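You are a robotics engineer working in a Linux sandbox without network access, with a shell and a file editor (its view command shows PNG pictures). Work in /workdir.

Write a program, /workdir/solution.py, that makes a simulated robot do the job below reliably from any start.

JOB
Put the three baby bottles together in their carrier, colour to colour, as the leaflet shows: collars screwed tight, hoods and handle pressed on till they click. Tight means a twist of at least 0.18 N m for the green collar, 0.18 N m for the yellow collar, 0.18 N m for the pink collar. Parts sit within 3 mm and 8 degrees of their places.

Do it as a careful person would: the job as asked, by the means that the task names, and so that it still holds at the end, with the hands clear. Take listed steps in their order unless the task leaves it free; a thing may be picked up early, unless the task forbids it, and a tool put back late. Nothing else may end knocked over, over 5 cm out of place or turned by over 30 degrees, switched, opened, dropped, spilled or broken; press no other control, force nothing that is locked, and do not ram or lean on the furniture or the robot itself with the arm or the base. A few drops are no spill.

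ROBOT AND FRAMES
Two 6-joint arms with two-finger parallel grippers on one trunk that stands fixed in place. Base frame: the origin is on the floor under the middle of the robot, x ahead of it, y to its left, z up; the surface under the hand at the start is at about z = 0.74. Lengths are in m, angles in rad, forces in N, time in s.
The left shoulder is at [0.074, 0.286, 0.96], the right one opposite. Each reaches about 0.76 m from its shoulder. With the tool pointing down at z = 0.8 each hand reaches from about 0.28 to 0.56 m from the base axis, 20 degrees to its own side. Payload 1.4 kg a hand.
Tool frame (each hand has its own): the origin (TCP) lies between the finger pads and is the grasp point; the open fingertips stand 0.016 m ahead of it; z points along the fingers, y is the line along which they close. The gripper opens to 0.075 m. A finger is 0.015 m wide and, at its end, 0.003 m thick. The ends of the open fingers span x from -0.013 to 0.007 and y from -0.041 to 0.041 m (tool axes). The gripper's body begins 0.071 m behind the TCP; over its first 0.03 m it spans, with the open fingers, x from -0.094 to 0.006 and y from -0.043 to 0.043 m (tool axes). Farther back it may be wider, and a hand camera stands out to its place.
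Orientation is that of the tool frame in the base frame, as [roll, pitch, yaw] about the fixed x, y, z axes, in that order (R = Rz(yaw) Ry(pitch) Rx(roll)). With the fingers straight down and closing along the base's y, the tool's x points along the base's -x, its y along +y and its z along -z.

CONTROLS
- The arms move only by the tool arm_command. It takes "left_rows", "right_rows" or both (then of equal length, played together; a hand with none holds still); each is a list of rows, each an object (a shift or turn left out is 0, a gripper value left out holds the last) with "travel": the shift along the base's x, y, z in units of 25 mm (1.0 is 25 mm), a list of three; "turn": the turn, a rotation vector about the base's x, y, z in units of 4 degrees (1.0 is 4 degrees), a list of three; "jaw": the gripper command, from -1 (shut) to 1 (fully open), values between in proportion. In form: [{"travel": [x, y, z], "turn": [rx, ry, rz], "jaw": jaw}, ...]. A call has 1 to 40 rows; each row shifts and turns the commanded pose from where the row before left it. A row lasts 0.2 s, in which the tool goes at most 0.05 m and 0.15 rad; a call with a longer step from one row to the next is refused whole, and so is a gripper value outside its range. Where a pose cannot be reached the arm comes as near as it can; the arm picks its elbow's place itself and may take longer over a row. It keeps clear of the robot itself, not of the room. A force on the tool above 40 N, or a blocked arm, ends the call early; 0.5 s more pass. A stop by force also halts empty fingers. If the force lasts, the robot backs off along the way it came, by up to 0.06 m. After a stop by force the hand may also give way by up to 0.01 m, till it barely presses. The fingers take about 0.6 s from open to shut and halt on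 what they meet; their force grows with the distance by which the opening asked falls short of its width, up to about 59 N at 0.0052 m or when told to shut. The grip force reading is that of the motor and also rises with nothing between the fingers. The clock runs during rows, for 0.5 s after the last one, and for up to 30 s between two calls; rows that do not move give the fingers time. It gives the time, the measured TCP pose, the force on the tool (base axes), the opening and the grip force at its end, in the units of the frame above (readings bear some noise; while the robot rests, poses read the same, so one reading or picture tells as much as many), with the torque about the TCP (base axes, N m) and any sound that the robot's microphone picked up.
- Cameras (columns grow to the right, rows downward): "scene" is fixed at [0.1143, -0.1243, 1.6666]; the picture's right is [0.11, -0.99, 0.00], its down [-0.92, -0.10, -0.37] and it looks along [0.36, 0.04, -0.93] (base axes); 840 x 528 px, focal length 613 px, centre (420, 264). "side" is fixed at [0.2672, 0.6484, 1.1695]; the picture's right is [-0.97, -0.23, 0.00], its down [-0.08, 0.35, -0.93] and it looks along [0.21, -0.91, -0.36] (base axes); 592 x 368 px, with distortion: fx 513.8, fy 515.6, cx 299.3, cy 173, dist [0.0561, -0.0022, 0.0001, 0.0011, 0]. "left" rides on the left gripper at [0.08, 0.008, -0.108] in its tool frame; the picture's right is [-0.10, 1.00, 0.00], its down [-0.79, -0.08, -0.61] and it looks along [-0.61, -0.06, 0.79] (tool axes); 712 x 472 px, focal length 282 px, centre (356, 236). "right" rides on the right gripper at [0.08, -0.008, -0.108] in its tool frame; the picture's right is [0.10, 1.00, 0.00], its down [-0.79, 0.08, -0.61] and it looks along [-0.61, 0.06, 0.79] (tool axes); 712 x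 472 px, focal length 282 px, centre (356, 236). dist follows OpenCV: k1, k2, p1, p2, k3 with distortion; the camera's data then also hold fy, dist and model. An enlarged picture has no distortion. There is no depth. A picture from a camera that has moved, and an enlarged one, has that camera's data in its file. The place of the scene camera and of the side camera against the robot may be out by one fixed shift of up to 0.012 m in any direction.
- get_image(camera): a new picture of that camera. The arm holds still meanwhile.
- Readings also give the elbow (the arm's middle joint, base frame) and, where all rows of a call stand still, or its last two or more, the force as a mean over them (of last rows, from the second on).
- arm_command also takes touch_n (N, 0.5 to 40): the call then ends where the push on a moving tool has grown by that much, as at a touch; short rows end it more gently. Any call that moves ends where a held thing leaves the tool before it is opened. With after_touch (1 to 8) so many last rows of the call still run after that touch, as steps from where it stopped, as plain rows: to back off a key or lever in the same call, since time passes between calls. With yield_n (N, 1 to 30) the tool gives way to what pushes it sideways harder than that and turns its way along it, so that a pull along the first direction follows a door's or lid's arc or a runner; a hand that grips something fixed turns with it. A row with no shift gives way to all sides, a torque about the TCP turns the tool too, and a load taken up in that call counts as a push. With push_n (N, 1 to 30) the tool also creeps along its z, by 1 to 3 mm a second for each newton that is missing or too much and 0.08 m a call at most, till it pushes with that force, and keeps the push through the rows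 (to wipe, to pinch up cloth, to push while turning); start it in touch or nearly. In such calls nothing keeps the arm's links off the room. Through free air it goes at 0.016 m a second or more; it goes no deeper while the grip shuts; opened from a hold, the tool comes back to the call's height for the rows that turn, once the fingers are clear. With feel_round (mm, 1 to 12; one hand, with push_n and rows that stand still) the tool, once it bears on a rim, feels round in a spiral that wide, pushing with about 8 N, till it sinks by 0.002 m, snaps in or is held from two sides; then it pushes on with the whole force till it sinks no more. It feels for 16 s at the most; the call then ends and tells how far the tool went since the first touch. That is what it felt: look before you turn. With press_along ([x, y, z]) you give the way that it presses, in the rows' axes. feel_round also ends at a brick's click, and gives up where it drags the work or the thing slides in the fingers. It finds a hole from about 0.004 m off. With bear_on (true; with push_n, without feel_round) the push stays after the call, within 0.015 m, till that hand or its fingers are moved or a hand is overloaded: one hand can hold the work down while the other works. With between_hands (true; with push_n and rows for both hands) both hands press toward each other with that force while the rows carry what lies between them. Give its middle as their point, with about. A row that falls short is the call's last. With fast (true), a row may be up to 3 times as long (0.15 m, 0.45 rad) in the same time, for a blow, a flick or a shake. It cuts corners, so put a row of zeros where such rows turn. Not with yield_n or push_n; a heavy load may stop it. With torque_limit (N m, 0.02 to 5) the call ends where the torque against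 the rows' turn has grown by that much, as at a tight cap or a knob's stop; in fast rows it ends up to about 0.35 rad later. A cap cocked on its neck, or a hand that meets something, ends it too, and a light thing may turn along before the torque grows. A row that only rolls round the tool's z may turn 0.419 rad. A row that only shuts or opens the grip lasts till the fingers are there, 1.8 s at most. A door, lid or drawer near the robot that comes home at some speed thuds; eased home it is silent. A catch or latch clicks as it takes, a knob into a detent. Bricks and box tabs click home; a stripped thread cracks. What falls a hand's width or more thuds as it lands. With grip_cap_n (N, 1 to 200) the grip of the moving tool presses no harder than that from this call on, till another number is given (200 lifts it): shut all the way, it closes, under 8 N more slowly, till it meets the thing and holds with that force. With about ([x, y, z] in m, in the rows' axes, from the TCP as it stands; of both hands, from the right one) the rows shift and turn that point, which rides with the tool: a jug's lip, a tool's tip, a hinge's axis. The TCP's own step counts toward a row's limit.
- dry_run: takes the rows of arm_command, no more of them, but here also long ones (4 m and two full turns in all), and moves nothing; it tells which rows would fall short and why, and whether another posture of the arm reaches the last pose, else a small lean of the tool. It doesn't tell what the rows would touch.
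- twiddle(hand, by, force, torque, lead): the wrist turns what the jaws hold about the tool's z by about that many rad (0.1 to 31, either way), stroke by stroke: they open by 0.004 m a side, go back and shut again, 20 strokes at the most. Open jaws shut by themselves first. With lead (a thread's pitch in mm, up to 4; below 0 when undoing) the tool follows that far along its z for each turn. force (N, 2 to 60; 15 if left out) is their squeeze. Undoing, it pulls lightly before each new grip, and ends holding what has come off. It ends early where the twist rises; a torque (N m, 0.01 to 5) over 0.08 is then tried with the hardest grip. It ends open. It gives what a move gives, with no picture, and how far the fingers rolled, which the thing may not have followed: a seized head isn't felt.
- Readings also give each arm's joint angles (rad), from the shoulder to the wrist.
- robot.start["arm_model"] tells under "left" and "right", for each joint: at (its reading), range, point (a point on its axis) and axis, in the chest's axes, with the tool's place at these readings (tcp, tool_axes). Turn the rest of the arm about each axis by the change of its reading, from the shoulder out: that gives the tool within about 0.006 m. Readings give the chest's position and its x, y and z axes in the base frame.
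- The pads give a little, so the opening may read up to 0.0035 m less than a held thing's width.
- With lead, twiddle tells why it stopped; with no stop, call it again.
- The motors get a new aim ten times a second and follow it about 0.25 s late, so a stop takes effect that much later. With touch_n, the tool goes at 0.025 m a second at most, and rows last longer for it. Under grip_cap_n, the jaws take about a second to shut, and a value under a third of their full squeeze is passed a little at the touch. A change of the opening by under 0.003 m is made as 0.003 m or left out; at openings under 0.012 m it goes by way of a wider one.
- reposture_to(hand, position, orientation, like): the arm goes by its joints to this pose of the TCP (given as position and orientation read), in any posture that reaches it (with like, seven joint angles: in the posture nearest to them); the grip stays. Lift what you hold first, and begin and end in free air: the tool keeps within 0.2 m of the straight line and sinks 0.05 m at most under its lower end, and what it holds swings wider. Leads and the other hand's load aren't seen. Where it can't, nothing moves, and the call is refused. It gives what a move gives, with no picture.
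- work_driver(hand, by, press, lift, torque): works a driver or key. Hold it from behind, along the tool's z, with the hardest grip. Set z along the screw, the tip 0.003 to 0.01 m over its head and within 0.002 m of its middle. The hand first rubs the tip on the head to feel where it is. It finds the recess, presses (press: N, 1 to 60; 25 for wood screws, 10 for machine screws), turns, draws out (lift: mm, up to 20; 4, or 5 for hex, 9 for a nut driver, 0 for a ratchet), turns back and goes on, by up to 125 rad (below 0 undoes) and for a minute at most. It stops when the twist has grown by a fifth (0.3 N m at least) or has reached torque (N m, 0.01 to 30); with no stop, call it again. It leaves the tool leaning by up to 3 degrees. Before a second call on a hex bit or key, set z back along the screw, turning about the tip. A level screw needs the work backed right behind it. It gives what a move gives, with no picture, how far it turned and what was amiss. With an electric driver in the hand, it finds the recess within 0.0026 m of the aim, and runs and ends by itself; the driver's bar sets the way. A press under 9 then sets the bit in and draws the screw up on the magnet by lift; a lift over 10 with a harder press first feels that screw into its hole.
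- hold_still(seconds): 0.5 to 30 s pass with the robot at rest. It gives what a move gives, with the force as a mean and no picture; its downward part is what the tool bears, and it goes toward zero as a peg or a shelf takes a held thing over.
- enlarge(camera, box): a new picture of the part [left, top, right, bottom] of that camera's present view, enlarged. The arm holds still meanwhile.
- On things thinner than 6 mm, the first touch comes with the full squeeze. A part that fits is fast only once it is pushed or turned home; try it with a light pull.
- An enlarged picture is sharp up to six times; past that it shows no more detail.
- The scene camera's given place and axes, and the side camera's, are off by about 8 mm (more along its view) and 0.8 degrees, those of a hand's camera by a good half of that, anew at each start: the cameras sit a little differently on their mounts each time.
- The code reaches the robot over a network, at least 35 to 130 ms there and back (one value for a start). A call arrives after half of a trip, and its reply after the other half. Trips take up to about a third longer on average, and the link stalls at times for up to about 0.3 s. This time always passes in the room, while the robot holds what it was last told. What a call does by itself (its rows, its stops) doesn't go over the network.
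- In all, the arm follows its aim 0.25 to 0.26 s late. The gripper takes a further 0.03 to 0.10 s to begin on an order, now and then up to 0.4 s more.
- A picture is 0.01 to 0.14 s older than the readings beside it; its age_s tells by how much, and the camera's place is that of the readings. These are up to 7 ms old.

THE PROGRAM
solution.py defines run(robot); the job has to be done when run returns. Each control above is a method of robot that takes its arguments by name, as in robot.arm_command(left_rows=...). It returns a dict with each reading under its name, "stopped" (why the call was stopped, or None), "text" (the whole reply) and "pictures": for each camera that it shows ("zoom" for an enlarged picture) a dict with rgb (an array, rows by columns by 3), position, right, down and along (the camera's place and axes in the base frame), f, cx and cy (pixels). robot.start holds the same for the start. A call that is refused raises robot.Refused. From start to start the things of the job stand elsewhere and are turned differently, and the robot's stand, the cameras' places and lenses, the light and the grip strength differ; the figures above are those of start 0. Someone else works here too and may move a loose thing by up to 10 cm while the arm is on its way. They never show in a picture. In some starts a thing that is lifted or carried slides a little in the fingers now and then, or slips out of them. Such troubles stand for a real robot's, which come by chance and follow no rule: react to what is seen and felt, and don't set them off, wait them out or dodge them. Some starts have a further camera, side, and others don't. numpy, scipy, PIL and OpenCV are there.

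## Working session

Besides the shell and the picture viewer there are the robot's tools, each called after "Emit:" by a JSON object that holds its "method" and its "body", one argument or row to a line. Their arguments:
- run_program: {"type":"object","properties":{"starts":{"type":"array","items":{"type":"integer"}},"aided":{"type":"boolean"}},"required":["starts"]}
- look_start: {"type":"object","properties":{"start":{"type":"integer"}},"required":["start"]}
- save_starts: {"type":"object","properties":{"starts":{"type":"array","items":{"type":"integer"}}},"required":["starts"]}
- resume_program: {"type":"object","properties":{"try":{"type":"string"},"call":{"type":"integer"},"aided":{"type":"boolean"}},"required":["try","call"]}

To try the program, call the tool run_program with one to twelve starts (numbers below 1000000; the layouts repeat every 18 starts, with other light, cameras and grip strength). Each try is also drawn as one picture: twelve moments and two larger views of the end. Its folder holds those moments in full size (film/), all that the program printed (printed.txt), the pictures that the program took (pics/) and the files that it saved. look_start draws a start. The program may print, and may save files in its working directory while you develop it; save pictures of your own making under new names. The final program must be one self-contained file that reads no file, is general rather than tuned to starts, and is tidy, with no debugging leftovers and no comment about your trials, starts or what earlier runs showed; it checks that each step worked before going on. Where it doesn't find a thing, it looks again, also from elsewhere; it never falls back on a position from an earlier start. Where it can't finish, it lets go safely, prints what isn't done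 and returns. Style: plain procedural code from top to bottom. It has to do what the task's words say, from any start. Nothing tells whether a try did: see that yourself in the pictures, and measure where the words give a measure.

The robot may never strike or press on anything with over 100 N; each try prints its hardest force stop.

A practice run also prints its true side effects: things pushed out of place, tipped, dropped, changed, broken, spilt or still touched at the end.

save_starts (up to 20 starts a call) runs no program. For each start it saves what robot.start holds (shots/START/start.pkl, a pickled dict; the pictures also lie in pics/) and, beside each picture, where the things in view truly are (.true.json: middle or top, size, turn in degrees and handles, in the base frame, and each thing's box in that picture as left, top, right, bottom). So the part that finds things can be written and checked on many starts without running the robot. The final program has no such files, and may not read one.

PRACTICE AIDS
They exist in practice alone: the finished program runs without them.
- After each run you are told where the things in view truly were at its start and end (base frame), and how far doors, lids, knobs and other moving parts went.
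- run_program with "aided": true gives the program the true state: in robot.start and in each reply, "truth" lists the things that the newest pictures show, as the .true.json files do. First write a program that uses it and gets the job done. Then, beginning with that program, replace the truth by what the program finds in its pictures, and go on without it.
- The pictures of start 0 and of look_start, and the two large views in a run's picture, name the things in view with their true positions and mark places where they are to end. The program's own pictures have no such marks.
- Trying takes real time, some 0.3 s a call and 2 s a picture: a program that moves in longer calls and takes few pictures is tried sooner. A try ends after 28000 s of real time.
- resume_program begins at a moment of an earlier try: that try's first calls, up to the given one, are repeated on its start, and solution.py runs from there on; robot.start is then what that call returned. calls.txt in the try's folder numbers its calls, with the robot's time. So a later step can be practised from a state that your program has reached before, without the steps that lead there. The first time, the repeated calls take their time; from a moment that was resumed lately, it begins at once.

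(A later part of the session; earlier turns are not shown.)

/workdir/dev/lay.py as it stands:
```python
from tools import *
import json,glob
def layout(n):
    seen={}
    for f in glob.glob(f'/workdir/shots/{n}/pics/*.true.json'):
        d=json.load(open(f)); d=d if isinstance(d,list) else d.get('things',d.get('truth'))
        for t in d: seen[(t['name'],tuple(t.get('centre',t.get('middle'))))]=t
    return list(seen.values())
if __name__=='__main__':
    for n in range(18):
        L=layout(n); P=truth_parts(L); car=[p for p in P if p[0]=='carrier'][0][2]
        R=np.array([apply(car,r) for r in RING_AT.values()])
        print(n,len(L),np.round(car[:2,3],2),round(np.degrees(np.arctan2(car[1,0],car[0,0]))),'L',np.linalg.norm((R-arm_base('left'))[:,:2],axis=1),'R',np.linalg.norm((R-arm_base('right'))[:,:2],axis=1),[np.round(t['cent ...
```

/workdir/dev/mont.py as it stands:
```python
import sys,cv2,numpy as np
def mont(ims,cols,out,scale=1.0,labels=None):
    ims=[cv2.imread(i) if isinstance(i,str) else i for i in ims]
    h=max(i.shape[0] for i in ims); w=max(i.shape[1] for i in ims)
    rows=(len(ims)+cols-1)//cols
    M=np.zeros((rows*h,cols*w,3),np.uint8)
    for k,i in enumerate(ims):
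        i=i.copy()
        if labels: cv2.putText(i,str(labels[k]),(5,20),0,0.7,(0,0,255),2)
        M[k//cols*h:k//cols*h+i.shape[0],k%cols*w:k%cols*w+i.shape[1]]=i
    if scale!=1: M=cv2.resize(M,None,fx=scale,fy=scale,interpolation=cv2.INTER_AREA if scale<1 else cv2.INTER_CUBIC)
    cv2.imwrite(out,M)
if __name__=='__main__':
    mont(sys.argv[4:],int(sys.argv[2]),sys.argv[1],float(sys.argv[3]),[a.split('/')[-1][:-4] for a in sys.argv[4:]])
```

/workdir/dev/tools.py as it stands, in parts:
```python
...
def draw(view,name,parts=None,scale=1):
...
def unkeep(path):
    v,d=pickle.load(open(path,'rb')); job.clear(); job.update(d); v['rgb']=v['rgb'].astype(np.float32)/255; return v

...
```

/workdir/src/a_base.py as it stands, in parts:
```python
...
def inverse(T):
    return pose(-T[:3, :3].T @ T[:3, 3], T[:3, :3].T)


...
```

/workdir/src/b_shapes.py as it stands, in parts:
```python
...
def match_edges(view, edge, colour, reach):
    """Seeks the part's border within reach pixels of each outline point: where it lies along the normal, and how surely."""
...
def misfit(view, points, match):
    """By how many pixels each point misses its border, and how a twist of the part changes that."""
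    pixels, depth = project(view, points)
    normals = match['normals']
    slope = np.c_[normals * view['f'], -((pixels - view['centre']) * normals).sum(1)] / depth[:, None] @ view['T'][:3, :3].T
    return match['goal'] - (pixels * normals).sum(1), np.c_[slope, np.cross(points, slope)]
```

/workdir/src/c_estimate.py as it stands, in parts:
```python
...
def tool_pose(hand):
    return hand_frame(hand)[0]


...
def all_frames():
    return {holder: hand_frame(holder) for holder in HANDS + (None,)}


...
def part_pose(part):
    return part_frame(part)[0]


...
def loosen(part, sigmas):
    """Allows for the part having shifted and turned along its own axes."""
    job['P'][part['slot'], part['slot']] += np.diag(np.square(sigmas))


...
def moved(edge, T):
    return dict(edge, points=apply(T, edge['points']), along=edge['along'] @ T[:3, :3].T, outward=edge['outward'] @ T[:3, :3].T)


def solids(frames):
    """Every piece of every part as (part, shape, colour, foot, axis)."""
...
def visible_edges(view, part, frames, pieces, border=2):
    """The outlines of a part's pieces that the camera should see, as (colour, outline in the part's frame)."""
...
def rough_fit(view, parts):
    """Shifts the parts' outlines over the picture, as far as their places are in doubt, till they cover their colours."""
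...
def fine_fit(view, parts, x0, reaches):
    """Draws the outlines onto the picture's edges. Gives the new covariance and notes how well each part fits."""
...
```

```bash
cd /workdir; cat src/i_steps.py; cat dev/hooks.py dev/tools.py dev/sim.py
```

```text
from h_hands import *
# ---------------------------------------------------------------- finding the kit

OVERVIEWS = ((-12, 0.3), (-45, 0.36))   # heading outwards in degrees, and distance from the arm's base


def overview_pose(hand, outwards, distance):
    return hand_at(hand, outwards * DEG * SIDE[hand], distance, 1.0, 12 * DEG)


def see_fingers(hand):
    """Learns from the fingers' outline how the hand's camera sits."""
    observe(close_up(hand, tool_pose(hand)[:3, 3], 0.06), [add_part('fingers', 'black', np.eye(4), np.zeros(6), hand)])


def survey():
    """Finds the kit, and ties both arms' estimates to it."""
    list_kit()
    for hand in HANDS:
        rest(hand)
    find(sharp_picture('scene'), missing(), 0.7)
    for hand in HANDS:
        for outwards, distance in OVERVIEWS:
            travel(hand, overview_pose(hand, outwards, distance), 0.075)
            see_fingers(hand)
            find(look(hand), missing(), 0.7)
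        rest(hand)
    search(False)
    mark_patch()


def search(fallen):
    """Looks for whatever is missing, from one place after another."""
    for camera, place in [('scene', None)] + list(itertools.product(HANDS, OVERVIEWS + ((10, 0.3), (-25, 0.48), (-65, 0.3)))):
        if not missing():
            return
        for hand in HANDS:
            if hand != camera:
                rest(hand)
        if place is None or travel(camera, overview_pose(camera, *place), 0.075):
            view = sharp_picture(camera)
            observe(view, job['parts'])
            review(view)
            find(view, missing(), fallen=fallen)
            dev('searched', camera, [part['name'] for part in missing()], view=view)  # DEV
    if missing():
        raise RuntimeError('not found: ' + ', '.join(part['name'] for part in missing()))


# ---------------------------------------------------------------- the joints

def join(part, bottle, height):
    """From now on the part is a piece of the bottle."""
    bottle['pieces'].append(part['pieces'][0][:2] + (height * UP,))
    job['parts'].remove(part)
    job['kit'].remove(part)


def stand_in_ring(bottle, grip, seat, yaw):
    hand = bottle['holder']
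    if not lower_into(bottle, grip, seat, yaw):
        return False
    let_go(bottle, grip)
    put_at(bottle, pose(seat_point(seat)), [0.0015, 0.0015, 0.0005, 0.01, 0.01, 0])
    loosen(seat['base'], [0.001, 0.001, 0, 0, 0, 0.01])
    seen = look_at([bottle], HANDS, middle_of(bottle), 0.09)
    aside, above, lean = off_seat(bottle, seat)
    dev('stood', bottle['name'], seen, '%.1f %.1f %.1f' % (aside * 1e3, above * 1e3, lean / DEG), truth=bottle)  # DEV
    lift(hand, grip['top'] - grip['tip'] + 0.012)
    if not seen or aside > 0.004 or lean > 3 * DEG:
        return False
    stands_at(bottle, TABLE + PLATE)
    bottle['loose'] = False
    return True


def press_till_click(hand, point):
    """Presses down through a point, harder and harder, till something clicks."""
    T, clicks = tool_pose(hand), job['clicks']
    for force in (5, 10, 15, 20, 25, 30):
        stopped = move(hand, [T], push=pressing(point, force))
        dev('  press', force, job['reply'][hand + '_ft_force'], (tool_pose(hand) - T)[:3, 3] * 1e3, quiet=True)  # DEV
        if stopped or job['clicks'] > clicks:
            break
    move(hand, [tool_pose(hand)])
    return job['clicks'] > clicks


def press_hood(hood, bottle, hand):
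    """Presses a hood that rests on its collar home with the shut fingertips."""
    R = tool_pose(hand)[:3, :3]

    def goal(height):
        return pose(part_pose(hood)[:3, 3] + (HOOD_TOP + height) * UP - R @ FINGERTIP, R)

    lift(hand, HOOD_TOP + 0.012)
    move(hand, [goal(0.015)], jaw=-1, grip_cap_n=15)
    for _ in range(3):
        look_at([hood], HANDS, goal(0)[:3, 3], 0.06)
        creep(hand, goal(0.001))
        move(hand, [goal(-0.001)], 0.002)
        clicked = press_till_click(hand, apply(tool_pose(hand), FINGERTIP))
        move(hand, [goal(0.02)], 0.01)
        loosen(hood, [0.001, 0.001, 0.001, 0.02, 0.02, 0])
        loosen(bottle, [0.001, 0.001, 0, 0, 0, 0])
        if clicked:
            return True
    return False


def twist_on(collar, bottle):
    """Starts a collar on its thread by strokes about the upright, bearing down so that the bottle stays."""
    stroke, grip = longest_stroke(collar, bottle), GRIPS['collar']
    if not np.isfinite(stroke['cost']):
        raise RuntimeError(f"no room to turn the {collar['name']}")
    hand, yaw = stroke['hand'], heading(stroke['hand'], part_pose(collar)[:3, 3]) + stroke['turn']
    angles = -np.arange(5 * DEG, stroke['span'] + DEG, 5 * DEG)
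    dev('strokes', stroke)  # DEV
    if not reach_round(collar, grip, stroke):
        return False
    for remaining in range(int(np.ceil(START_TURN / stroke['span'])))[::-1]:
        set_jaws(hand, 0, grip_cap_n=30)
        T, foot = tool_pose(hand), part_pose(collar)[:3, 3]
        if abs(opening(hand) - grip['width']) < 0.003:
            move(hand, [T] + [raised(turn_about(foot, angle * UP) @ T, angle * PITCH / (2 * np.pi)) for angle in angles], push=pressing(foot, 12))
            move(hand, [tool_pose(hand)])
        set_jaws(hand, grip['open'])
        loosen(collar, [0.001, 0.001, 0.0007, 0.01, 0.01, 0])
        loosen(bottle, [0.001, 0.001, 0, 0, 0, 0])
        loosen(the('carrier'), [0.0005, 0.0005, 0, 0, 0, 0.005])
        if remaining:
            move(hand, [grasp_pose(foot + 0.002 * UP, grip, yaw + angle, stroke['tilt']) for angle in np.r_[angles[::-2], 0]])
        look(hand, foot, 0.06)
        dev('stroke', (inverse(part_pose(bottle)) @ part_pose(collar))[:3, 3] * 1e3, '%.2f' % collar['fit'], truth=collar)  # DEV
        if remaining:
            settle(hand, grasp_pose(part_pose(collar)[:3, 3], grip, yaw, stroke['tilt']), 0.0015, 3)
    lift(hand, 0.06)
    return True


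def station(bottle):
    """A tool pose that holds the bottle out level, well over the table, its foot towards the other hand."""
    hand = bottle['holder']
    local = inverse(part_pose(bottle)) @ tool_pose(hand)
    options = []
    for x, y, z, bearing, slope in itertools.product((0.32, 0.38), (0.0, -0.06), (1.1, 1.16, 1.22), (60, 75), (0, 12, 24)):
        axis = np.cos(slope * DEG) * level(bearing * DEG * SIDE[hand]) + np.sin(slope * DEG) * UP
        feet = np.array([pose([x, y * SIDE[hand], z], turn_onto(UP, axis) @ rot(UP * roll)) for roll in np.arange(0, 360, 15) * DEG])
        own = posture(hand, feet @ local)['slack']
        other = min(posture(OTHER[hand], feet @ pose(UP * depth))['slack'].max() for depth in (0.012, -0.08))
        options.append((min(own.max(), other) - 0.1 * z, feet[own.argmax()] @ local))
    return max(options, key=lambda option: option[0])[1]


def roll(hand, angle, step, **options):
    aim, count = job['aim'][hand], int(np.ceil(abs(angle) / step))
    return command(hand, [aim @ pose(np.zeros(3), rot(UP * angle * (i + 1) / count)) for i in range(count)], **options)


def wrist_roll(hand):
    return posture(hand, read_pose(hand))['angles'][5]


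def twist_felt(hand, axis):
    return np.array(job['reply'][hand + '_moment']) @ axis


def screw_tight(bottle, grip):
    """One hand holds the collar while the other turns the bottle by its foot till both feel the twist."""
    hand, turner = bottle['holder'], OTHER[bottle['holder']]
    rest(turner)
    if not travel(hand, station(bottle)) or not holds(hand, grip) or not see_held(bottle, [hand]):
        return False
    spin = min(np.arange(0, 360, 5) * DEG, key=lambda spin: abs(posture(turner, part_pose(bottle) @ pose(np.zeros(3), rot(UP * spin)))['angles'][5]))

    def goal(back, turn):
        T = part_pose(bottle) @ pose((0.012 - back) * UP, rot(UP * spin))
        return T @ pose(np.zeros(3), rot(UP * (turn - posture(turner, T)['angles'][5])))

    tight = False
    if travel(turner, goal(0.09, -ROLL_LIMIT), 0.075):
        look_at([bottle], HANDS, middle_of(bottle), 0.1)
        move(turner, [goal(0.04, -ROLL_LIMIT)], 0.01)
        for _ in range(8):
            if not holds(hand, grip) or not see_held(bottle, [hand]):
                break
            settle(turner, goal(0, -ROLL_LIMIT), 0.002, 3)
            look(turner, part_pose(bottle)[:3, 3], 0.06)
            settle(turner, goal(0, -ROLL_LIMIT), 0.0015, 3)
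            tight = turn_bottle(hand, turner, part_pose(bottle)[:3, 2])
            set_jaws(turner, 0.075)
            if tight:
                break
            roll(turner, -ROLL_LIMIT - wrist_roll(turner), 0.13)
        move(turner, [goal(0.09, wrist_roll(turner))], 0.015)
    rest(turner)
    return tight


def turn_bottle(hand, turner, axis):
    """One stroke of the turning hand. True if the collar came up tight in it."""
    idle = twist_felt(hand, axis)
    set_jaws(turner, 0, grip_cap_n=45)
    dev('grip', opening(turner), '%.2f %.2f' % (idle, twist_felt(hand, axis)), job['reply'][hand + '_ft_force'], job['reply'][turner + '_ft_force'])  # DEV
    while opening(turner) > 0.04 and wrist_roll(turner) < ROLL_LIMIT - 0.2:
        stopped = roll(turner, ROLL_LIMIT - wrist_roll(turner), 0.05, torque_limit=0.2)
        dev('rolled', '%.2f' % wrist_roll(turner), '%.2f %.2f' % (twist_felt(hand, axis) - idle, -twist_felt(turner, axis)), stopped)  # DEV
        for _ in range(16 if stopped else 0):
            roll(turner, 0.02, 0.02)
            held, turning = twist_felt(hand, axis) - idle, -twist_felt(turner, axis)
            dev('  twist %.2f %.2f lag %.3f' % (held, turning, trail(turner)[5]))  # DEV
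            if (held > 0.28 and turning > 0.5) or turning > 0.75:
                roll(turner, -0.15, 0.05)
                return held > 0.2
    return False


# ---------------------------------------------------------------- the job

HOOD_TOP = 45 * MM
PITCH = 3 * MM
START_TURN = 240 * DEG
COLLAR_HOME = 101.5 * MM
ROLL_LIMIT = 1.75


def fit_collar(collar, bottle):
    """Screws a collar that rests on its bottle tight."""
    grip, seat = GRIPS['capped bottle'], make_seat('bottle', the('carrier'), bottle['colour'])
    if not twist_on(collar, bottle):
        raise RuntimeError('twist')
    dev(checkpoint='twisted')  # DEV
    join(collar, bottle, (inverse(part_pose(bottle)) @ part_pose(collar))[2, 3])
    finish_collar(bottle)


def finish_collar(bottle):
    grip, seat = GRIPS['capped bottle'], make_seat('bottle', the('carrier'), bottle['colour'])
    costs = taking_costs(bottle, grip)
    carry = best_carry(costs, costs)
    if not take(bottle, dict(grip, tip=bottle['pieces'][-1][2][2] + 0.0025), carry):
        raise RuntimeError('take')
    tight = screw_tight(bottle, grip)
    dev('tight', tight, truth=bottle)  # DEV
    yaw = heading(carry['hand'], seat_point(seat)) + carry['turn']
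    sunk = bottle['pieces'][-1][2][2] - COLLAR_HOME
    bottle['pieces'][-1] = bottle['pieces'][-1][:2] + (COLLAR_HOME * UP,)
    if not (see_held(bottle, [carry['hand']]) and bring_over(bottle, grip, seat, yaw) and stand_in_ring(bottle, grip, seat, yaw)):
        raise RuntimeError('put back')


def fit(part, seat, carry):
    """Takes a part to its seat and makes its joint."""
    grip, hand, kind = GRIPS[part['kind']], carry['hand'], part['kind']
    yaw = heading(hand, seat_point(seat)) + carry['seat turn']
    if not take(part, grip, carry):
        return
    if not bring_over(part, grip, seat, yaw):
        raise RuntimeError('over')
    dev(checkpoint='over')  # DEV
    if kind == 'bottle':
        if not stand_in_ring(part, grip, seat, yaw):
            raise RuntimeError('ring')
    elif kind == 'handle':
        if not lower_into(part, grip, seat, yaw):
            raise RuntimeError('peg')
        set_jaws(hand, 0, grip_cap_n=200)
        clicked = press_till_click(hand, seat_point(seat))
        let_go(part, grip)
        lift(hand, 0.04)
        dev('handle', clicked, truth=part)  # DEV
        part['loose'] = False
    else:
        if not drop_on(part, grip, seat, yaw):
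            raise RuntimeError('drop')
        if kind == 'hood':
            if not press_hood(part, seat['base'], hand):
                raise RuntimeError('hood')
        else:
            lift(hand, seat['clears'] + 0.025)
        if kind == 'collar':
            fit_collar(part, seat['base'])
        else:
            join(part, seat['base'], seat['at'][2])


def open_seats(kind):
    """The seats that still wait for a part of this kind, by colour."""
    if kind == 'handle':
        return {'white': make_seat(kind, the('carrier'))} if the(kind)['loose'] else {}
    bottles = {colour: the('bottle', colour) for colour in COLOURS}
    if kind == 'bottle':
        return {colour: make_seat(kind, the('carrier'), colour) for colour, bottle in bottles.items() if bottle['loose']}
    return {colour: make_seat(kind, bottle) for colour, bottle in bottles.items() if kind not in [piece[0] for piece in bottle['pieces']]}


def do_step(kind):
    """Fits all parts of a kind, the easiest first."""
    for _ in range(15):
        search(True)
        seats = open_seats(kind)
        if not seats:
            return
        parts = [part for part in job['parts'] if part['kind'] == kind and part['loose']]
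        taking = [taking_costs(part, GRIPS[kind]) for part in parts]
        placing = {colour: placing_costs(seat, GRIPS[kind]) for colour, seat in seats.items()}
        pairings = [[(best_carry(costs, placing[colour]), part, seats[colour]) for part, costs, colour in zip(parts, taking, order)]
                    for order in itertools.permutations(seats) if all(part['colour'] == colour or part['colour'] not in COLOURS for part, colour in zip(parts, order))]
        pairing = min(pairings, key=lambda pairs: sum(min(pair[0]['cost'], 20) for pair in pairs))
        carry, part, seat = min(pairing, key=lambda pair: pair[0]['cost'])
        dev('== next', part['name'], part_pose(part)[:2, 3], carry['hand'], '%.1f' % carry['cost'], checkpoint=kind)  # DEV
        if not np.isfinite(carry['cost']):
            raise RuntimeError('no carry')
        fit(part, seat, carry)
    raise RuntimeError(f'the {kind}s are not all fitted')


def run(robot):
    start_job(robot)
    survey()
    for kind in ('bottle', 'vent', 'teat', 'collar', 'hood', 'handle'):
        do_step(kind)
    for hand in HANDS:
        rest(hand)
from tools import *
import tools,traceback,os
KEEP=True
class Counting:
    def __init__(s,r,n=0): s.r=r; s.n=n; s.start=r.start; s.Refused=r.Refused; s.truth=None; s.spent={}
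    def __getattr__(s,k):
        def f(**a):
            s.n+=1; t=time.time(); r=getattr(s.r,k)(**a); c=s.spent.setdefault(k,[0,0]); c[0]+=1; c[1]+=time.time()-t
            if r.get('truth'): s.truth=r['truth']
            return r
        return f
def fmt(a):
    if isinstance(a,np.ndarray): return np.array2string(a,precision=3 if abs(a).max()<1.3 and a.size==3 or a.size==2 and abs(a).max()<.8 else 1,suppress_small=True)
    if isinstance(a,float): return ('%.4f' if abs(a)<.08 else '%.2f')%a
    if isinstance(a,dict): return ' '.join(f'{k}={fmt(v)}' for k,v in a.items())
    return str(a)
def install(robot,n=0,pictures=True):
    R=Counting(robot,n); log=open('log.txt','w'); T0=time.time()
    def hook(*a,view=None,quiet=False,truth=None,checkpoint=None,keep=False):
        s=' '.join(fmt(x) for x in a)
        if view is not None:
            if pictures or not quiet: draw(view,f'c{R.n} '+s[:60])
            s+=f" [v{job.get('n')} {view['camera']} "+' '.join(f"{p['kind'][:2]}{p['fit']:.2f}/{p['seen']}" for p in job['parts'] if p['seen'] and (view['f']>400 and view['camera']!='scene' or p['fit']<.5))+']'
        if keep and KEEP: tools.keep(view,'%03d'%job['n'])
        if truth is not None and R.truth:
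            tp=[t for t in truth_parts(R.truth) if t[0]==truth['kind'] and t[1]==truth['colour']]
            if tp:
                t=min(tp,key=lambda t:np.linalg.norm(t[2][:3,3]-part_pose(truth)[:3,3]))[3]; s+=f" TRUE {t['centre'][:2]} z{t['foot_top_z'][0]} y{t['yaw']} t{t['tilt']}"
        if checkpoint:
            d={k:v for k,v in job.items() if k not in('robot','dev','reply')}; d['last']={k:v for k,v in job['reply'].items() if k not in('pictures','truth')}
            pickle.dump(d,open(f'c{R.n}.pkl','wb')); s+=f' <{checkpoint} c{R.n}>'
        print(f"{time.time()-T0:.0f}s c{R.n} t{job['reply']['t']:.0f}",s,file=log,flush=True)
        if a and isinstance(a[0],str) and a[0].split()[0].isupper() and a[0]!='REPLY': print(f'c{R.n}',s[:200])
    job['dev']=hook
    return R,log,T0
def restore(R,path):
    d=pickle.load(open(path,'rb')); job.update(d); job.update(robot=R,reply=d['last'])
def guarded(f,robot,path=None,pictures=True):
    R,log,T0=install(robot,int(os.path.basename(path)[1:-4]) if path else 0,pictures)
    if path: restore(R,path)
    try: f(R)
    except Exception: s=traceback.format_exc(); print(s[-500:]); print(s,file=log)
    print('real %.0fs'%(time.time()-T0),'calls',R.n,{k:(c[0],round(c[1])) for k,c in R.spent.items()},'cpu %.0f'%time.process_time()); log.close()
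import sys,pickle,time; sys.path.insert(0,'/workdir/src'); sys.path.insert(0,'/workdir/dev')
from i_steps import *
np.set_printoptions(precision=2,suppress=True,linewidth=200)
def truth_parts(truth):
    out=[]
    for t in truth:
        w=t['name'].split(); kind={'insert':'vent'}.get(w[-1],w[-1])
        if kind not in SHAPES and kind!='carrier': continue
        c={'vent':'blue','teat':'amber','carrier':'white'}.get(kind,w[0])
        out.append((kind,c,pose([t['centre'][0],t['centre'][1],t['foot_top_z'][0]],rot(UP*t['yaw']*DEG) if kind=='carrier' else np.eye(3)),t))
    return out
def from_truth(truth,s=0.001):
    for kind,c,T,t in truth_parts(truth):
        job['parts'].append(add_part(kind,c,T,[s,s,.0002,.001,.001,.01 if kind=='carrier' else 0]))
def draw(view,name,parts=None,scale=1):
    im=np.ascontiguousarray(np.clip(view['rgb'][:,:,::-1]*255,0,255).astype(np.uint8))
    if scale!=1: im=cv2.resize(im,None,fx=scale,fy=scale,interpolation=cv2.INTER_CUBIC)
    fr=all_frames(); view['T']=camera_frame(view['camera'],fr)[0]; pcs=solids(fr)
    for p in parts or job['parts']:
        T=part_frame(p,fr)[0]; u=None
        for c,e in visible_edges(view,p,fr,pcs):
            U=project(view,apply(T,e['points']))[0]
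            for u in U: cv2.circle(im,tuple(int(t) for t in((u+.5)*scale-.5)*8),7,(0,0,255) if p['fit']>.5 else (255,255,0),-1,cv2.LINE_AA,3)
        if u is not None: cv2.putText(im,f"{p['fit']:.2f}",tuple(int(t) for t in U.mean(0)*scale),0,.45,(255,255,255),1,cv2.LINE_AA)
    job['n']=job.get('n',0)+1
    cv2.putText(im,f"{job['n']} {name}",(4,14),0,.5,(255,0,255),1,cv2.LINE_AA)
    cv2.imwrite(f"v{job['n']:03d}.jpg",im,[1,88])
def save(name):
    pickle.dump({k:v for k,v in job.items() if k not in('robot','reply')},open(name+'.pkl','wb'))
def load(robot,path):
    job.update(pickle.load(open(path,'rb'))); job.update(robot=robot,reply=robot.start)
def get_part(kind,colour=None,near=None):
    c=[p for p in job['parts'] if p['kind']==kind and colour in(None,p['colour'])]
    if near is not None: c.sort(key=lambda p:np.linalg.norm(part_pose(p)[:2,3]-near[:2]))
    return c[0]
def truth_now(kind,near,cam='scene'):
    tr=[t for t in truth_parts(job['robot'].get_image(camera=cam)['truth']) if t[0]==kind]
    t=min(tr,key=lambda t:np.linalg.norm(t[2][:3,3]-near))[3]
    return {k:t[k] for k in('name','centre','yaw','tilt','foot_top_z')}
def status(h):
    r=job['reply']; return f"t{r['t']:.1f} F{np.round(r[h+'_ft_force'],1)} M{np.round(r[h+'_moment'],2)} w{r[h+'_width']} g{r[h+'_gripper_force']} {r['stopped'] or ''} {r.get('sound','')}"
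def calibrate(hand):
    f=add_part('fingers','black',np.eye(4),np.zeros(6),hand)
    v=take_picture(hand,tool_pose(hand)[:3,3],2); observe(v,[f]); draw(v,'fingers',[f]); print(hand,'eye',job['x'][job['mount slot'][hand]]*1e3,f['fit'])
def at(h,p,tilt,dyaw=0): p=np.array(p); return pose(p,leaning(heading(h,p)+dyaw*DEG,tilt*DEG))
def rep(p): T=part_pose(p); return f"{p['name']} {np.round(T[:3,3]*1e3,1)} tilt {np.round(T[:2,2]/DEG,1)} fit {p['fit']:.2f}/{p['seen']}"
def keep(view,name):
    job.setdefault('kept',[]); d={k:v for k,v in job.items() if k not in('robot','kept','log','dev')}; d['reply']={k:v for k,v in job['reply'].items() if k not in('pictures','truth')}
    v={k:view[k] for k in('camera','f','centre','T')}; v['rgb']=np.clip(view['rgb']*255,0,255).round().astype(np.uint8)
    pickle.dump((v,d),open(f"k_{name}.pkl",'wb'))
def unkeep(path):
    v,d=pickle.load(open(path,'rb')); job.clear(); job.update(d); v['rgb']=v['rgb'].astype(np.float32)/255; return v

def torques(h):
    r=job['reply']; T=read_pose(h); a=posture(h,T); J=np.c_[np.cross(a['axes'],T[:3,3]-a['points']),a['axes']]
    return J@np.r_[r[h+'_ft_force'],r[h+'_moment']]
def merge(base,p,z):
    base['pieces'].append((p['kind'],p['colour'],UP*z)); job['parts']=[q for q in job['parts'] if q is not p]

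def truths(cam,names):
    tr=job['robot'].get_image(camera=cam)['truth']
    return ' | '.join(f"{t['name'].split()[-1]} {np.round(np.array(t['centre'][:2])*1e3).astype(int)} z{t['foot_top_z'][0]} y{t['yaw']} t{t['tilt']}" for n in names for t in tr if t['name']==n)
from lay import *
HANDLES={0:(.58,-.24),1:(.67,-.37),2:(.59,-.15),3:(.68,-.18),4:(.37,-.17),5:(.47,-.08),6:(.37,-.35),7:(.36,-.2),9:(.52,-.31),10:(.41,-.22),12:(.28,-.16),13:(.62,-.27),14:(.527,-.202),15:(.32,-.36),16:(.43,-.31)}
class Fake:
    def __init__(s,n): s.start=pickle.load(open(f'/workdir/shots/{n}/start.pkl','rb'))
    def get_image(s,camera): return s.start
def setpose(h,T,w=None):
    job['reply']=dict(job['reply']); job['reply'][h+'_position']=T[:3,3]; job['reply'][h+'_orientation']=Rotation.from_matrix(T[:3,:3]).as_euler('xyz')
    if w is not None: job['reply'][h+'_width']=w
def all_truth(n):
    import glob
    L=layout(n)
    for m in range(500,520):
        if m%18==n: L+=layout(m)
    for f in glob.glob('/workdir/runs/03[34]_start*/survey.pkl'):
        if int(f.split('start')[1].split('/')[0])%18==n: L+=pickle.load(open(f,'rb'))[1]
    out=[]
    for t in L:
        if not any(t['name']==u['name'] and np.hypot(*np.subtract(t['centre'],u['centre'])[:2])<.01 for u in out): out.append(t)
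    return out
def setup(n):
    job.clear(); start_job(Fake(n)); from_truth([t for t in all_truth(n) if 'handle' not in t['name']])
    if n in HANDLES: job['parts'].append(add_part('handle','white',pose([*HANDLES[n],TABLE]),np.zeros(6)))
    mark_patch()
    for h in HANDS: setpose(h,rest_pose(h))
if __name__=='__main__':
  for n in (map(int,sys.argv[1:]) if sys.argv[1:] else range(18)):
    setup(n); car=get_part('carrier'); out=f"L{n} {len(job['parts'])}:"; t0=time.time()
    for kind in ('bottle','vent','teat','collar','hood','handle'):
        out+=' '+kind[:2]; g=GRIPS[kind]
        todo=[p for p in job['parts'] if p['kind']==kind]; cols=list(COLOURS) if kind!='handle' else ['white']
        while todo:
            seats={c:make_seat(kind,car if kind in('bottle','handle') else get_part('bottle',c),c) for c in cols}
            tk=[taking_costs(p,g) for p in todo]; pl={c:placing_costs(seats[c],g) for c in cols}
            opts=[(best_carry(tk[i],pl[c]),p,c,i) for i,p in enumerate(todo) for c in cols if p['colour'] in(c,'blue','amber')]
            o,p,c,i=min(opts,key=lambda o:o[0]['cost']); s=seats[c]
            if np.isfinite(o['cost']): out+=f" {o['hand'][0]}{o['tilt']/DEG:.0f}/{o['cost']:.1f}"
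            else: out+=' RELAY(%s|%s)'%(''.join(h[0] for h in HANDS if np.isfinite(tk[i][h]).any()),''.join(h[0] for h in HANDS if np.isfinite(pl[c][h]).any()))
            todo.remove(p); cols.remove(c)
            if kind in('bottle','handle'): put_at(p,pose(seat_point(s)),np.zeros(6))
            else: merge(s['base'],p,s['at'][2])
    print(out,'%.0fs'%(time.time()-t0))
```

```bash
cd /workdir; grep -n -E "== next|NOT|FORGET|MOVED|tight|dropped|stood|Error" runs/037_start14/log.txt | cut -c1-170 | tail -60
```

```text
30:36s c23 t28 == next pink bottle [0.294 0.197] right 0.9 <bottle c23>
55:77s c45 t59 stood pink bottle True 0.7 -0.2 0.2 TRUE [0.462, -0.032] z0.747 y176.0 t0
56:80s c46 t62 == next green bottle [0.507 0.219] left 1.3 <bottle c46>
78:116s c66 t89 stood green bottle True 0.1 0.1 0.1 TRUE [0.463, 0.121] z0.747 y-103.0 t0
79:118s c67 t92 == next yellow bottle [0.417 0.273] left 1.9 <bottle c67>
101:159s c89 t122 stood yellow bottle True 0.8 -0.2 0.4 TRUE [0.462, 0.045] z0.747 y150.0 t0
102:161s c90 t126 == next blue vent [0.314 0.02 ] right 1.1 <vent c90>
152:223s c127 t172 dropped blue vent True 0.1 0.8 0.3 0.98 TRUE [0.462, -0.032] z0.848 y-11.0 t0
153:225s c128 t174 == next blue vent [ 0.414 -0.162] left 1.2 <vent c128>
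178:261s c150 t202 dropped blue vent True 0.3 0.7 0.3 1.00 TRUE [0.463, 0.045] z0.848 y-48.0 t0
179:262s c151 t204 == next blue vent [0.216 0.056] left 3.1 <vent c151>
184:270s c155 t213 == next blue vent [0.216 0.056] left 3.1 <vent c155>
223:310s c181 t242 dropped blue vent True 0.3 0.8 0.6 0.97 TRUE [0.463, 0.121] z0.848 y-106.0 t0
224:311s c182 t244 == next amber teat [0.298 0.109] right 1.1 <teat c182>
264:369s c215 t283 dropped amber teat True 0.3 0.4 0.0 0.95 TRUE [0.462, -0.032] z0.861 y12.0 t0
265:370s c216 t285 == next amber teat [0.379 0.104] left 1.4 <teat c216>
317:434s c252 t330 dropped amber teat True 0.6 0.5 0.2 0.99 TRUE [0.463, 0.121] z0.861 y-15.0 t0
318:436s c253 t332 == next amber teat [0.282 0.287] right 3.6 <teat c253>
338:469s c274 t361 dropped amber teat True 0.4 0.1 0.0 0.96 TRUE [0.463, 0.045] z0.861 y9.0 t0
339:471s c275 t363 == next green collar [ 0.366 -0.058] left 1.2 <collar c275>
351:486s c286 t377 NOT HELD 0.0439 23.70 0.41
352:489s c289 t382 FORGET green collar [ 0.367 -0.058  0.746]
356:503s c294 t386 == next green collar [ 0.368 -0.056] left 1.2 <collar c294>
367:522s c306 t408 NOT HELD 0.0437 23.30 0.31
368:524s c309 t412 FORGET green collar [ 0.364 -0.052  0.743]
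372:539s c314 t416 == next green collar [ 0.366 -0.052] left 1.2 <collar c314>
383:558s c325 t438 NOT HELD 0.0437 23.50 0.29
384:562s c328 t442 FORGET green collar [ 0.367 -0.053  0.747]
388:577s c333 t447 == next green collar [ 0.365 -0.052] left 1.1 <collar c333>
393:590s c339 t467 NOT HELD 0.0000 0.0000 0.41
394:591s c341 t469 FORGET green collar [ 0.365 -0.052  0.758]
398:606s c346 t473 == next green collar [ 0.365 -0.052] left 1.1 <collar c346>
403:620s c354 t496 NOT HELD 0.0000 0.10 0.47
404:621s c356 t498 FORGET green collar [ 0.365 -0.052  0.758]
408:635s c361 t502 == next green collar [ 0.365 -0.052] left 1.1 <collar c361>
413:650s c369 t524 NOT HELD 0.0000 0.10 0.48
414:651s c371 t526 FORGET green collar [ 0.365 -0.052  0.758]
418:666s c376 t530 == next green collar [ 0.365 -0.052] left 1.1 <collar c376>
423:679s c382 t551 NOT HELD 0.0000 0.10 0.46
424:681s c384 t553 FORGET green collar [ 0.365 -0.052  0.758]
429:696s c389 t557 == next green collar [ 0.368 -0.052] left 1.2 <collar c389>
440:713s c399 t578 NOT HELD 0.0437 24.30 0.29
441:717s c402 t582 FORGET green collar [ 0.367 -0.051  0.743]
445:733s c407 t586 == next green collar [ 0.368 -0.05 ] left 1.2 <collar c407>
456:753s c419 t608 NOT HELD 0.0437 24.00 0.32
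457:756s c422 t613 FORGET green collar [ 0.363 -0.043  0.743]
461:771s c427 t617 == next green collar [ 0.362 -0.039] left 1.2 <collar c427>
530:868s c469 t682 dropped green collar True 1.0 -0.0 0.1 0.61 TRUE [0.463, 0.121] z0.855 y57.0 t0
581:1286s c555 t861 tight True TRUE [0.34, 0.059] z1.137 y43.0 t79
611:1344s c573 t886 stood green bottle True 0.9 -0.0 0.2 TRUE [0.457, 0.122] z0.747 y6.0 t0
612:1346s c574 t889 == next yellow collar [0.374 0.172] left 1.2 <collar c574>
642:1398s c600 t924 dropped yellow collar True 0.3 -0.2 0.3 0.82 TRUE [0.459, 0.045] z0.855 y80.0 t0
690:1728s c682 t1102 tight True TRUE [0.341, 0.062] z1.121 y-19.0 t76
709:1771s c697 t1121 stood yellow bottle True 0.8 0.0 0.2 TRUE [0.46, 0.045] z0.747 y-97.0 t0
710:1772s c698 t1124 == next pink collar [0.582 0.127] left 3.1 <collar c698>
765:    raise RuntimeError('drop')
766:RuntimeError: drop
```

```bash
cd /workdir; grep -n -E "== next|NOT|FORGET|MOVED|tight|dropped|stood|Error" runs/037_start23/log.txt | cut -c1-170 | tail -12;  grep -n -E "== next|NOT|FORGET|MOVED|tight|dropped|stood|Error" runs/037_start25/log.txt | cut -c1-170 | tail -28; ls runs/037_start25 | grep -v -E "^(v|k_)" | tr '\n' ' '; du -sh runs; df -h /workdir | tail -1
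```

```text
61:86s c50 t64 == next green bottle [0.423 0.298] left 1.4 <bottle c50>
108:147s c80 t105 stood green bottle True 3.5 0.0 0.6 TRUE [0.463, 0.195] z0.747 y-149.0 t0
109:149s c81 t108 == next pink bottle [0.537 0.311] left 2.0 <bottle c81>
141:203s c109 t149 stood pink bottle True 0.8 -0.3 0.2 TRUE [0.47, 0.044] z0.747 y-136.0 t0
142:205s c110 t152 == next blue vent [0.374 0.098] right 1.1 <vent c110>
181:252s c140 t190 dropped blue vent True 0.2 0.9 0.4 0.92 TRUE [0.47, 0.044] z0.848 y-24.0 t0
182:254s c141 t192 == next blue vent [ 0.255 -0.118] left 1.4 <vent c141>
208:291s c163 t221 dropped blue vent True 0.6 0.7 0.1 1.00 TRUE [0.467, 0.119] z0.848 y106.0 t0
209:292s c164 t223 == next blue vent [ 0.247 -0.208] left 2.6 <vent c164>
248:328s c190 t257 dropped blue vent False 0.7 0.3 0.3 0.93 TRUE [0.464, 0.195] z0.848 y-101.0 t0
260:    raise RuntimeError('drop')
261:RuntimeError: drop
75:116s c66 t92 == next pink bottle [0.571 0.143] left 2.1 <bottle c66>
106:173s c94 t136 stood pink bottle True 0.4 -0.1 0.1 TRUE [0.464, -0.13] z0.747 y-162.0 t0
107:175s c95 t139 == next blue vent [ 0.377 -0.043] right 1.1 <vent c95>
142:219s c122 t175 dropped blue vent True 0.2 1.1 0.3 0.94 TRUE [0.464, -0.13] z0.848 y-19.0 t0
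143:221s c123 t177 == next blue vent [ 0.29  -0.283] left 1.9 <vent c123>
184:280s c156 t221 dropped blue vent True 0.3 1.2 0.2 0.98 TRUE [0.459, 0.021] z0.848 y172.0 t0
185:281s c157 t223 == next blue vent [ 0.225 -0.231] left 2.7 <vent c157>
190:288s c161 t233 == next blue vent [ 0.225 -0.231] left 2.7 <vent c161>
194:291s c164 t236 == next blue vent [ 0.225 -0.23 ] left 2.7 <vent c164>
266:389s c211 t292 dropped blue vent True 0.4 0.9 0.1 0.99 TRUE [0.461, -0.055] z0.848 y-98.0 t0
267:390s c212 t294 == next amber teat [0.351 0.036] right 1.0 <teat c212>
308:444s c243 t337 dropped amber teat True 0.1 0.3 0.1 0.94 TRUE [0.464, -0.13] z0.861 y46.0 t0
309:446s c244 t339 == next amber teat [ 0.285 -0.003] left 1.0 <teat c244>
360:508s c280 t386 dropped amber teat True 0.6 0.4 0.1 1.00 TRUE [0.458, 0.021] z0.861 y-77.0 t0
361:510s c281 t388 == next amber teat [0.242 0.15 ] right 2.3 <teat c281>
396:566s c310 t428 dropped amber teat True 0.3 0.3 0.1 0.95 TRUE [0.461, -0.056] z0.861 y-95.0 t0
397:567s c311 t430 == next pink collar [ 0.297 -0.077] right 1.1 <collar c311>
452:644s c353 t485 dropped pink collar True 0.4 -0.2 0.2 0.92 TRUE [0.464, -0.13] z0.855 y154.0 t0
499:1039s c447 t669 tight True TRUE [0.331, -0.058] z1.134 y-39.0 t77
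519:1090s c462 t689 stood pink bottle True 0.5 0.2 0.3 TRUE [0.464, -0.131] z0.747 y-54.0 t0
520:1092s c463 t692 == next yellow collar [ 0.295 -0.175] left 1.7 <collar c463>
532:1106s c474 t704 NOT HELD 0.0442 21.50 0.32
533:1109s c477 t709 FORGET yellow collar [ 0.296 -0.175  0.747]
537:1126s c482 t714 == next yellow collar [ 0.295 -0.177] left 1.8 <collar c482>
571:1181s c507 t759 dropped yellow collar True 0.3 -0.1 0.2 0.78 TRUE [0.461, -0.055] z0.855 y-161.0 t0
636:1558s c604 t957 tight True TRUE [0.334, 0.052] z1.135 y-30.0 t79
729:    raise RuntimeError('put back')
730:RuntimeError: put back
c110.pkl c123.pkl c138.pkl c157.pkl c161.pkl c164.pkl c178.pkl c212.pkl c225.pkl c23.pkl c244.pkl c259.pkl c281.pkl c295.pkl c311.pkl c326.pkl c37.pkl c384.pkl c45.pkl c463.pkl c482.pkl c495.pkl c534.pkl c58.pkl c66.pkl c81.pkl c95.pkl calls.txt film film.png log.txt pics printed.txt solution.py 2.4G	runs
/dev/vda        252G  4.1G   78G   5% /
```

```bash
cd /workdir; sed -n 339,353p runs/037_start14/log.txt | cut -c1-200; sed -n 520,533p runs/037_start25/log.txt | cut -c1-200
```

```text
471s c275 t363 == next green collar [ 0.366 -0.058] left 1.2 <collar c275>
471s c275 t363 travel right [ 0.246 -0.467  1.02 ] (6, np.float64(0.7656025461894739)) 18
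474s c276 t368 travel left [ 0.36  -0.054  0.8  ] (10, np.float64(0.46447282829163494)) 10
477s c278 t371  [v125 left ]
480s c280 t373  [v126 left ho0.80/87 co0.59/322 bo0.83/23 ho0.79/136 ha0.75/95 ca0.90/132]
480s c281 t374 at green collar left tilt 36 turn 20 miss [-0.65  -0.499  0.663] 0.59
483s c284 t377  [v127 left ho0.25/16 co0.36/285 ho0.61/126 ha0.87/144 ca1.00/91]
484s c284 t377   refit green collar 0.37
485s c285 t377  [v128 left ho0.25/16 co0.34/291 ho0.60/139 ha0.82/147 ca1.00/90]
485s c285 t377   refit green collar 0.34
486s c286 t377  [v129 left ho0.25/16 co0.33/288 ho0.61/138 ha0.84/147 ca1.00/90]
486s c286 t377   refit green collar 0.41
486s c286 t377 NOT HELD 0.0439 23.70 0.41
489s c289 t382 FORGET green collar [ 0.367 -0.058  0.746]
489s c289 t382 travel left [0.246 0.467 1.02 ] (5, np.float64(0.7304598501226003)) 17
1092s c463 t692 == next yellow collar [ 0.295 -0.175] left 1.7 <collar c463>
1092s c463 t692 travel right [ 0.246 -0.467  1.02 ] (3, np.float64(0.5528701233625812)) 12
1094s c464 t696 travel left [ 0.291 -0.167  0.8  ] (5, np.float64(0.35029146842012615)) 8
1097s c466 t698  [v195 left ]
1099s c468 t700  [v196 left co0.95/322 ho0.93/98 ha0.99/82 ho0.93/146]
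1099s c469 t701 at yellow collar left tilt 42 turn 0 miss [0.886 0.175 1.297] 0.95
1103s c472 t704  [v197 left co0.46/283 ha0.94/124 ho0.56/118]
1104s c472 t704   refit yellow collar 0.45
1105s c473 t704  [v198 left co0.44/280 ha0.95/124 ho0.63/136]
1105s c473 t704   refit yellow collar 0.44
1106s c474 t704  [v199 left co0.33/300 ha0.94/124 ho0.62/140]
1106s c474 t704   refit yellow collar 0.32
1106s c474 t704 NOT HELD 0.0442 21.50 0.32
1109s c477 t709 FORGET yellow collar [ 0.296 -0.175  0.747]
```

```bash
cd /workdir; python3 -c "
import sys; sys.path.insert(0,'dev')
from mont import mont
mont(['runs/037_start14/v126.jpg','runs/037_start14/v127.jpg','runs/037_start25/v196.jpg','runs/037_start25/v197.jpg'],2,'view/a.png',1)"
```

```text
(no output)
```

View /workdir/view/a.png

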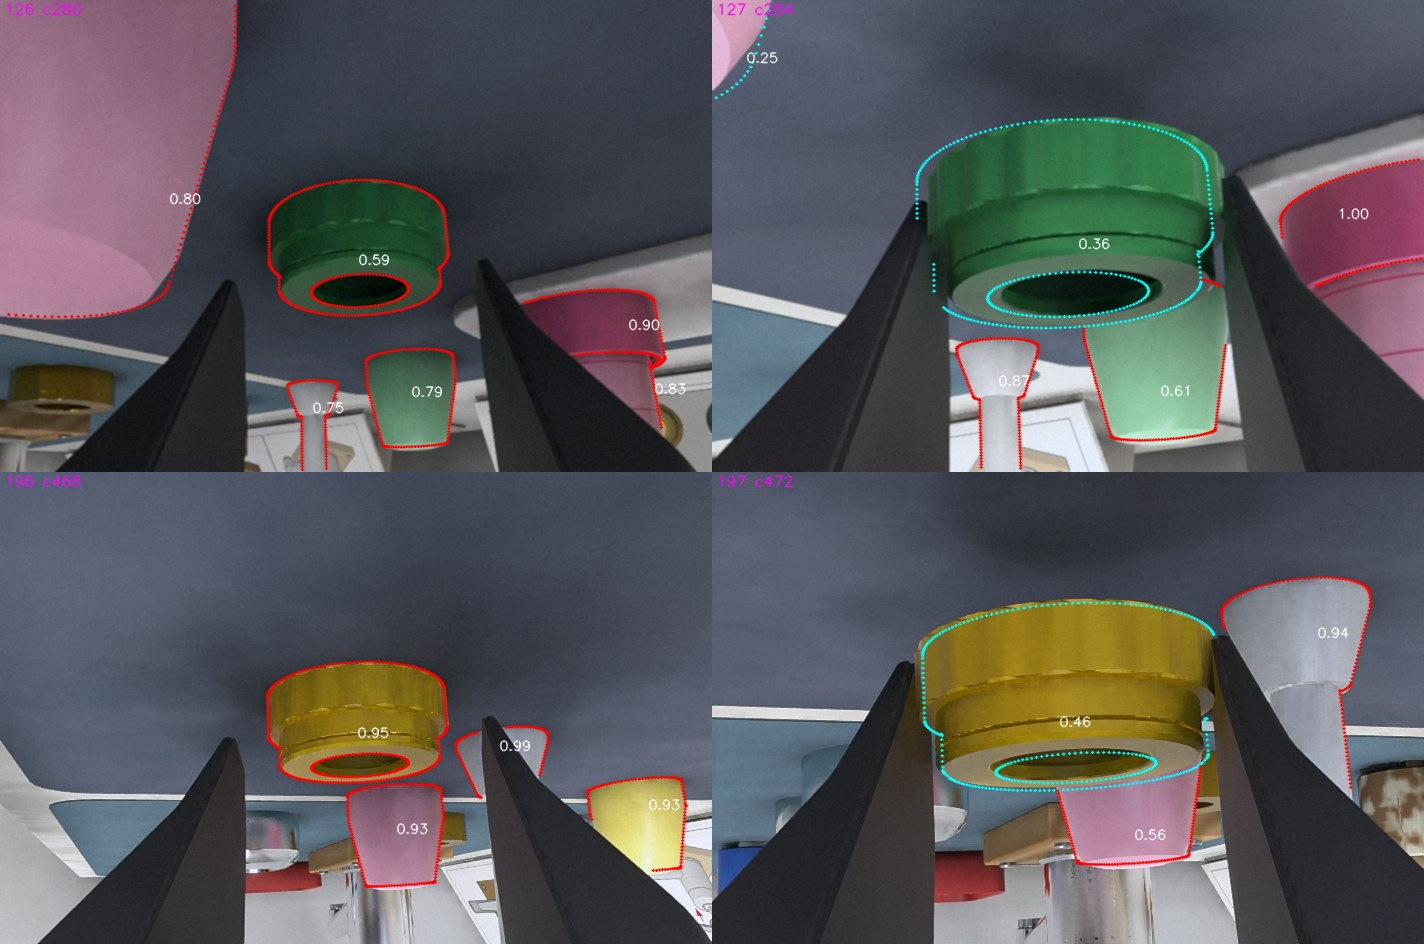

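```bash
cd /workdir; cat > dev/t_fit.py <<'E'
from tools import *
import os
os.chdir('/workdir/view')
def show(path,kind,n):
    v=unkeep(path); p=[q for q in job['parts'] if q['holder']][0]
    job['n']=n
    loosen(p,[.001]*3+[.02,.02,0])
    x0=job['x'].copy(); P0=job['P']
    rough_fit(v,[p]); job['P']=P0
    draw(v,'rough',[p])
    P=fine_fit(v,[p],x0,(12,8,5,3)); print(p['fit'],p['seen'],(inverse(tool_pose(p['holder']))@part_pose(p))[:3,3]*1e3,v['f'])
    draw(v,'fine',[p])
    fr=all_frames(); T=part_pose(p)
    for c,e in visible_edges(v,p,fr,solids(fr)):
        m=match_edges(v,moved(e,T),c,6); miss=misfit(v,m['points'],m)[0]
        print(np.round(miss[::8],1)); print(np.round(m['weight'][::8],1))
show('/workdir/runs/037_start14/k_127.pkl','collar',0)
show('/workdir/runs/037_start25/k_197.pkl','collar',2)
from mont import mont
mont(['v001.jpg','v002.jpg','v003.jpg','v004.jpg'],2,'a.png',1)
E
python3 dev/t_fit.py
```

```text
0.36524822695035464 282 [ 6.67 -0.09 18.13] 964.5
[-0.9  0.1  0.7 -0.6 -1.1  2.4  0.9  0.   0.   0.3 -0.2 -1.4 -0.2 -2.2 -1.8 -0.  -1.2 -0.8  4.2 -0.9 -0.9 -1.2 -2.   2.9  2.5  1.4  1.   0.9  0.3 -0.6 -0.5 -0.9 -1.3  0.4  0.4 -0.3]
[1.  0.8 1.  1.  0.9 1.  1.  1.  1.  1.  0.6 0.  0.7 0.  0.  0.  0.  0.  0.  0.  0.  0.  0.  0.  0.  0.  0.  0.  0.  0.  0.  0.  0.  1.  0.7 0.3]
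0.4513888888888889 288 [ 5.26  0.08 18.56] 983.4
[-0.4  0.6  0.1 -0.1 -0.1  1.8 -0.1 -0.3  0.2 -0.3 -0.7 -1.3  0.9  1.4  1.8 -5.7 -5.1 -5.3  1.9  1.7  1.  -0.1 -0.2 -0.9  0.5  2.6  1.9 -2.1 -2.1  0.3 -0.9  3.8 -0.2  1.2  1.1]
[1.  1.  1.  1.  1.  1.  1.  1.  1.  1.  1.  0.  0.  0.  0.2 0.8 0.9 0.9 0.  0.  0.  0.  0.  0.  1.  0.  0.3 0.2 0.  0.4 0.  0.8 0.  1.  1. ]
```

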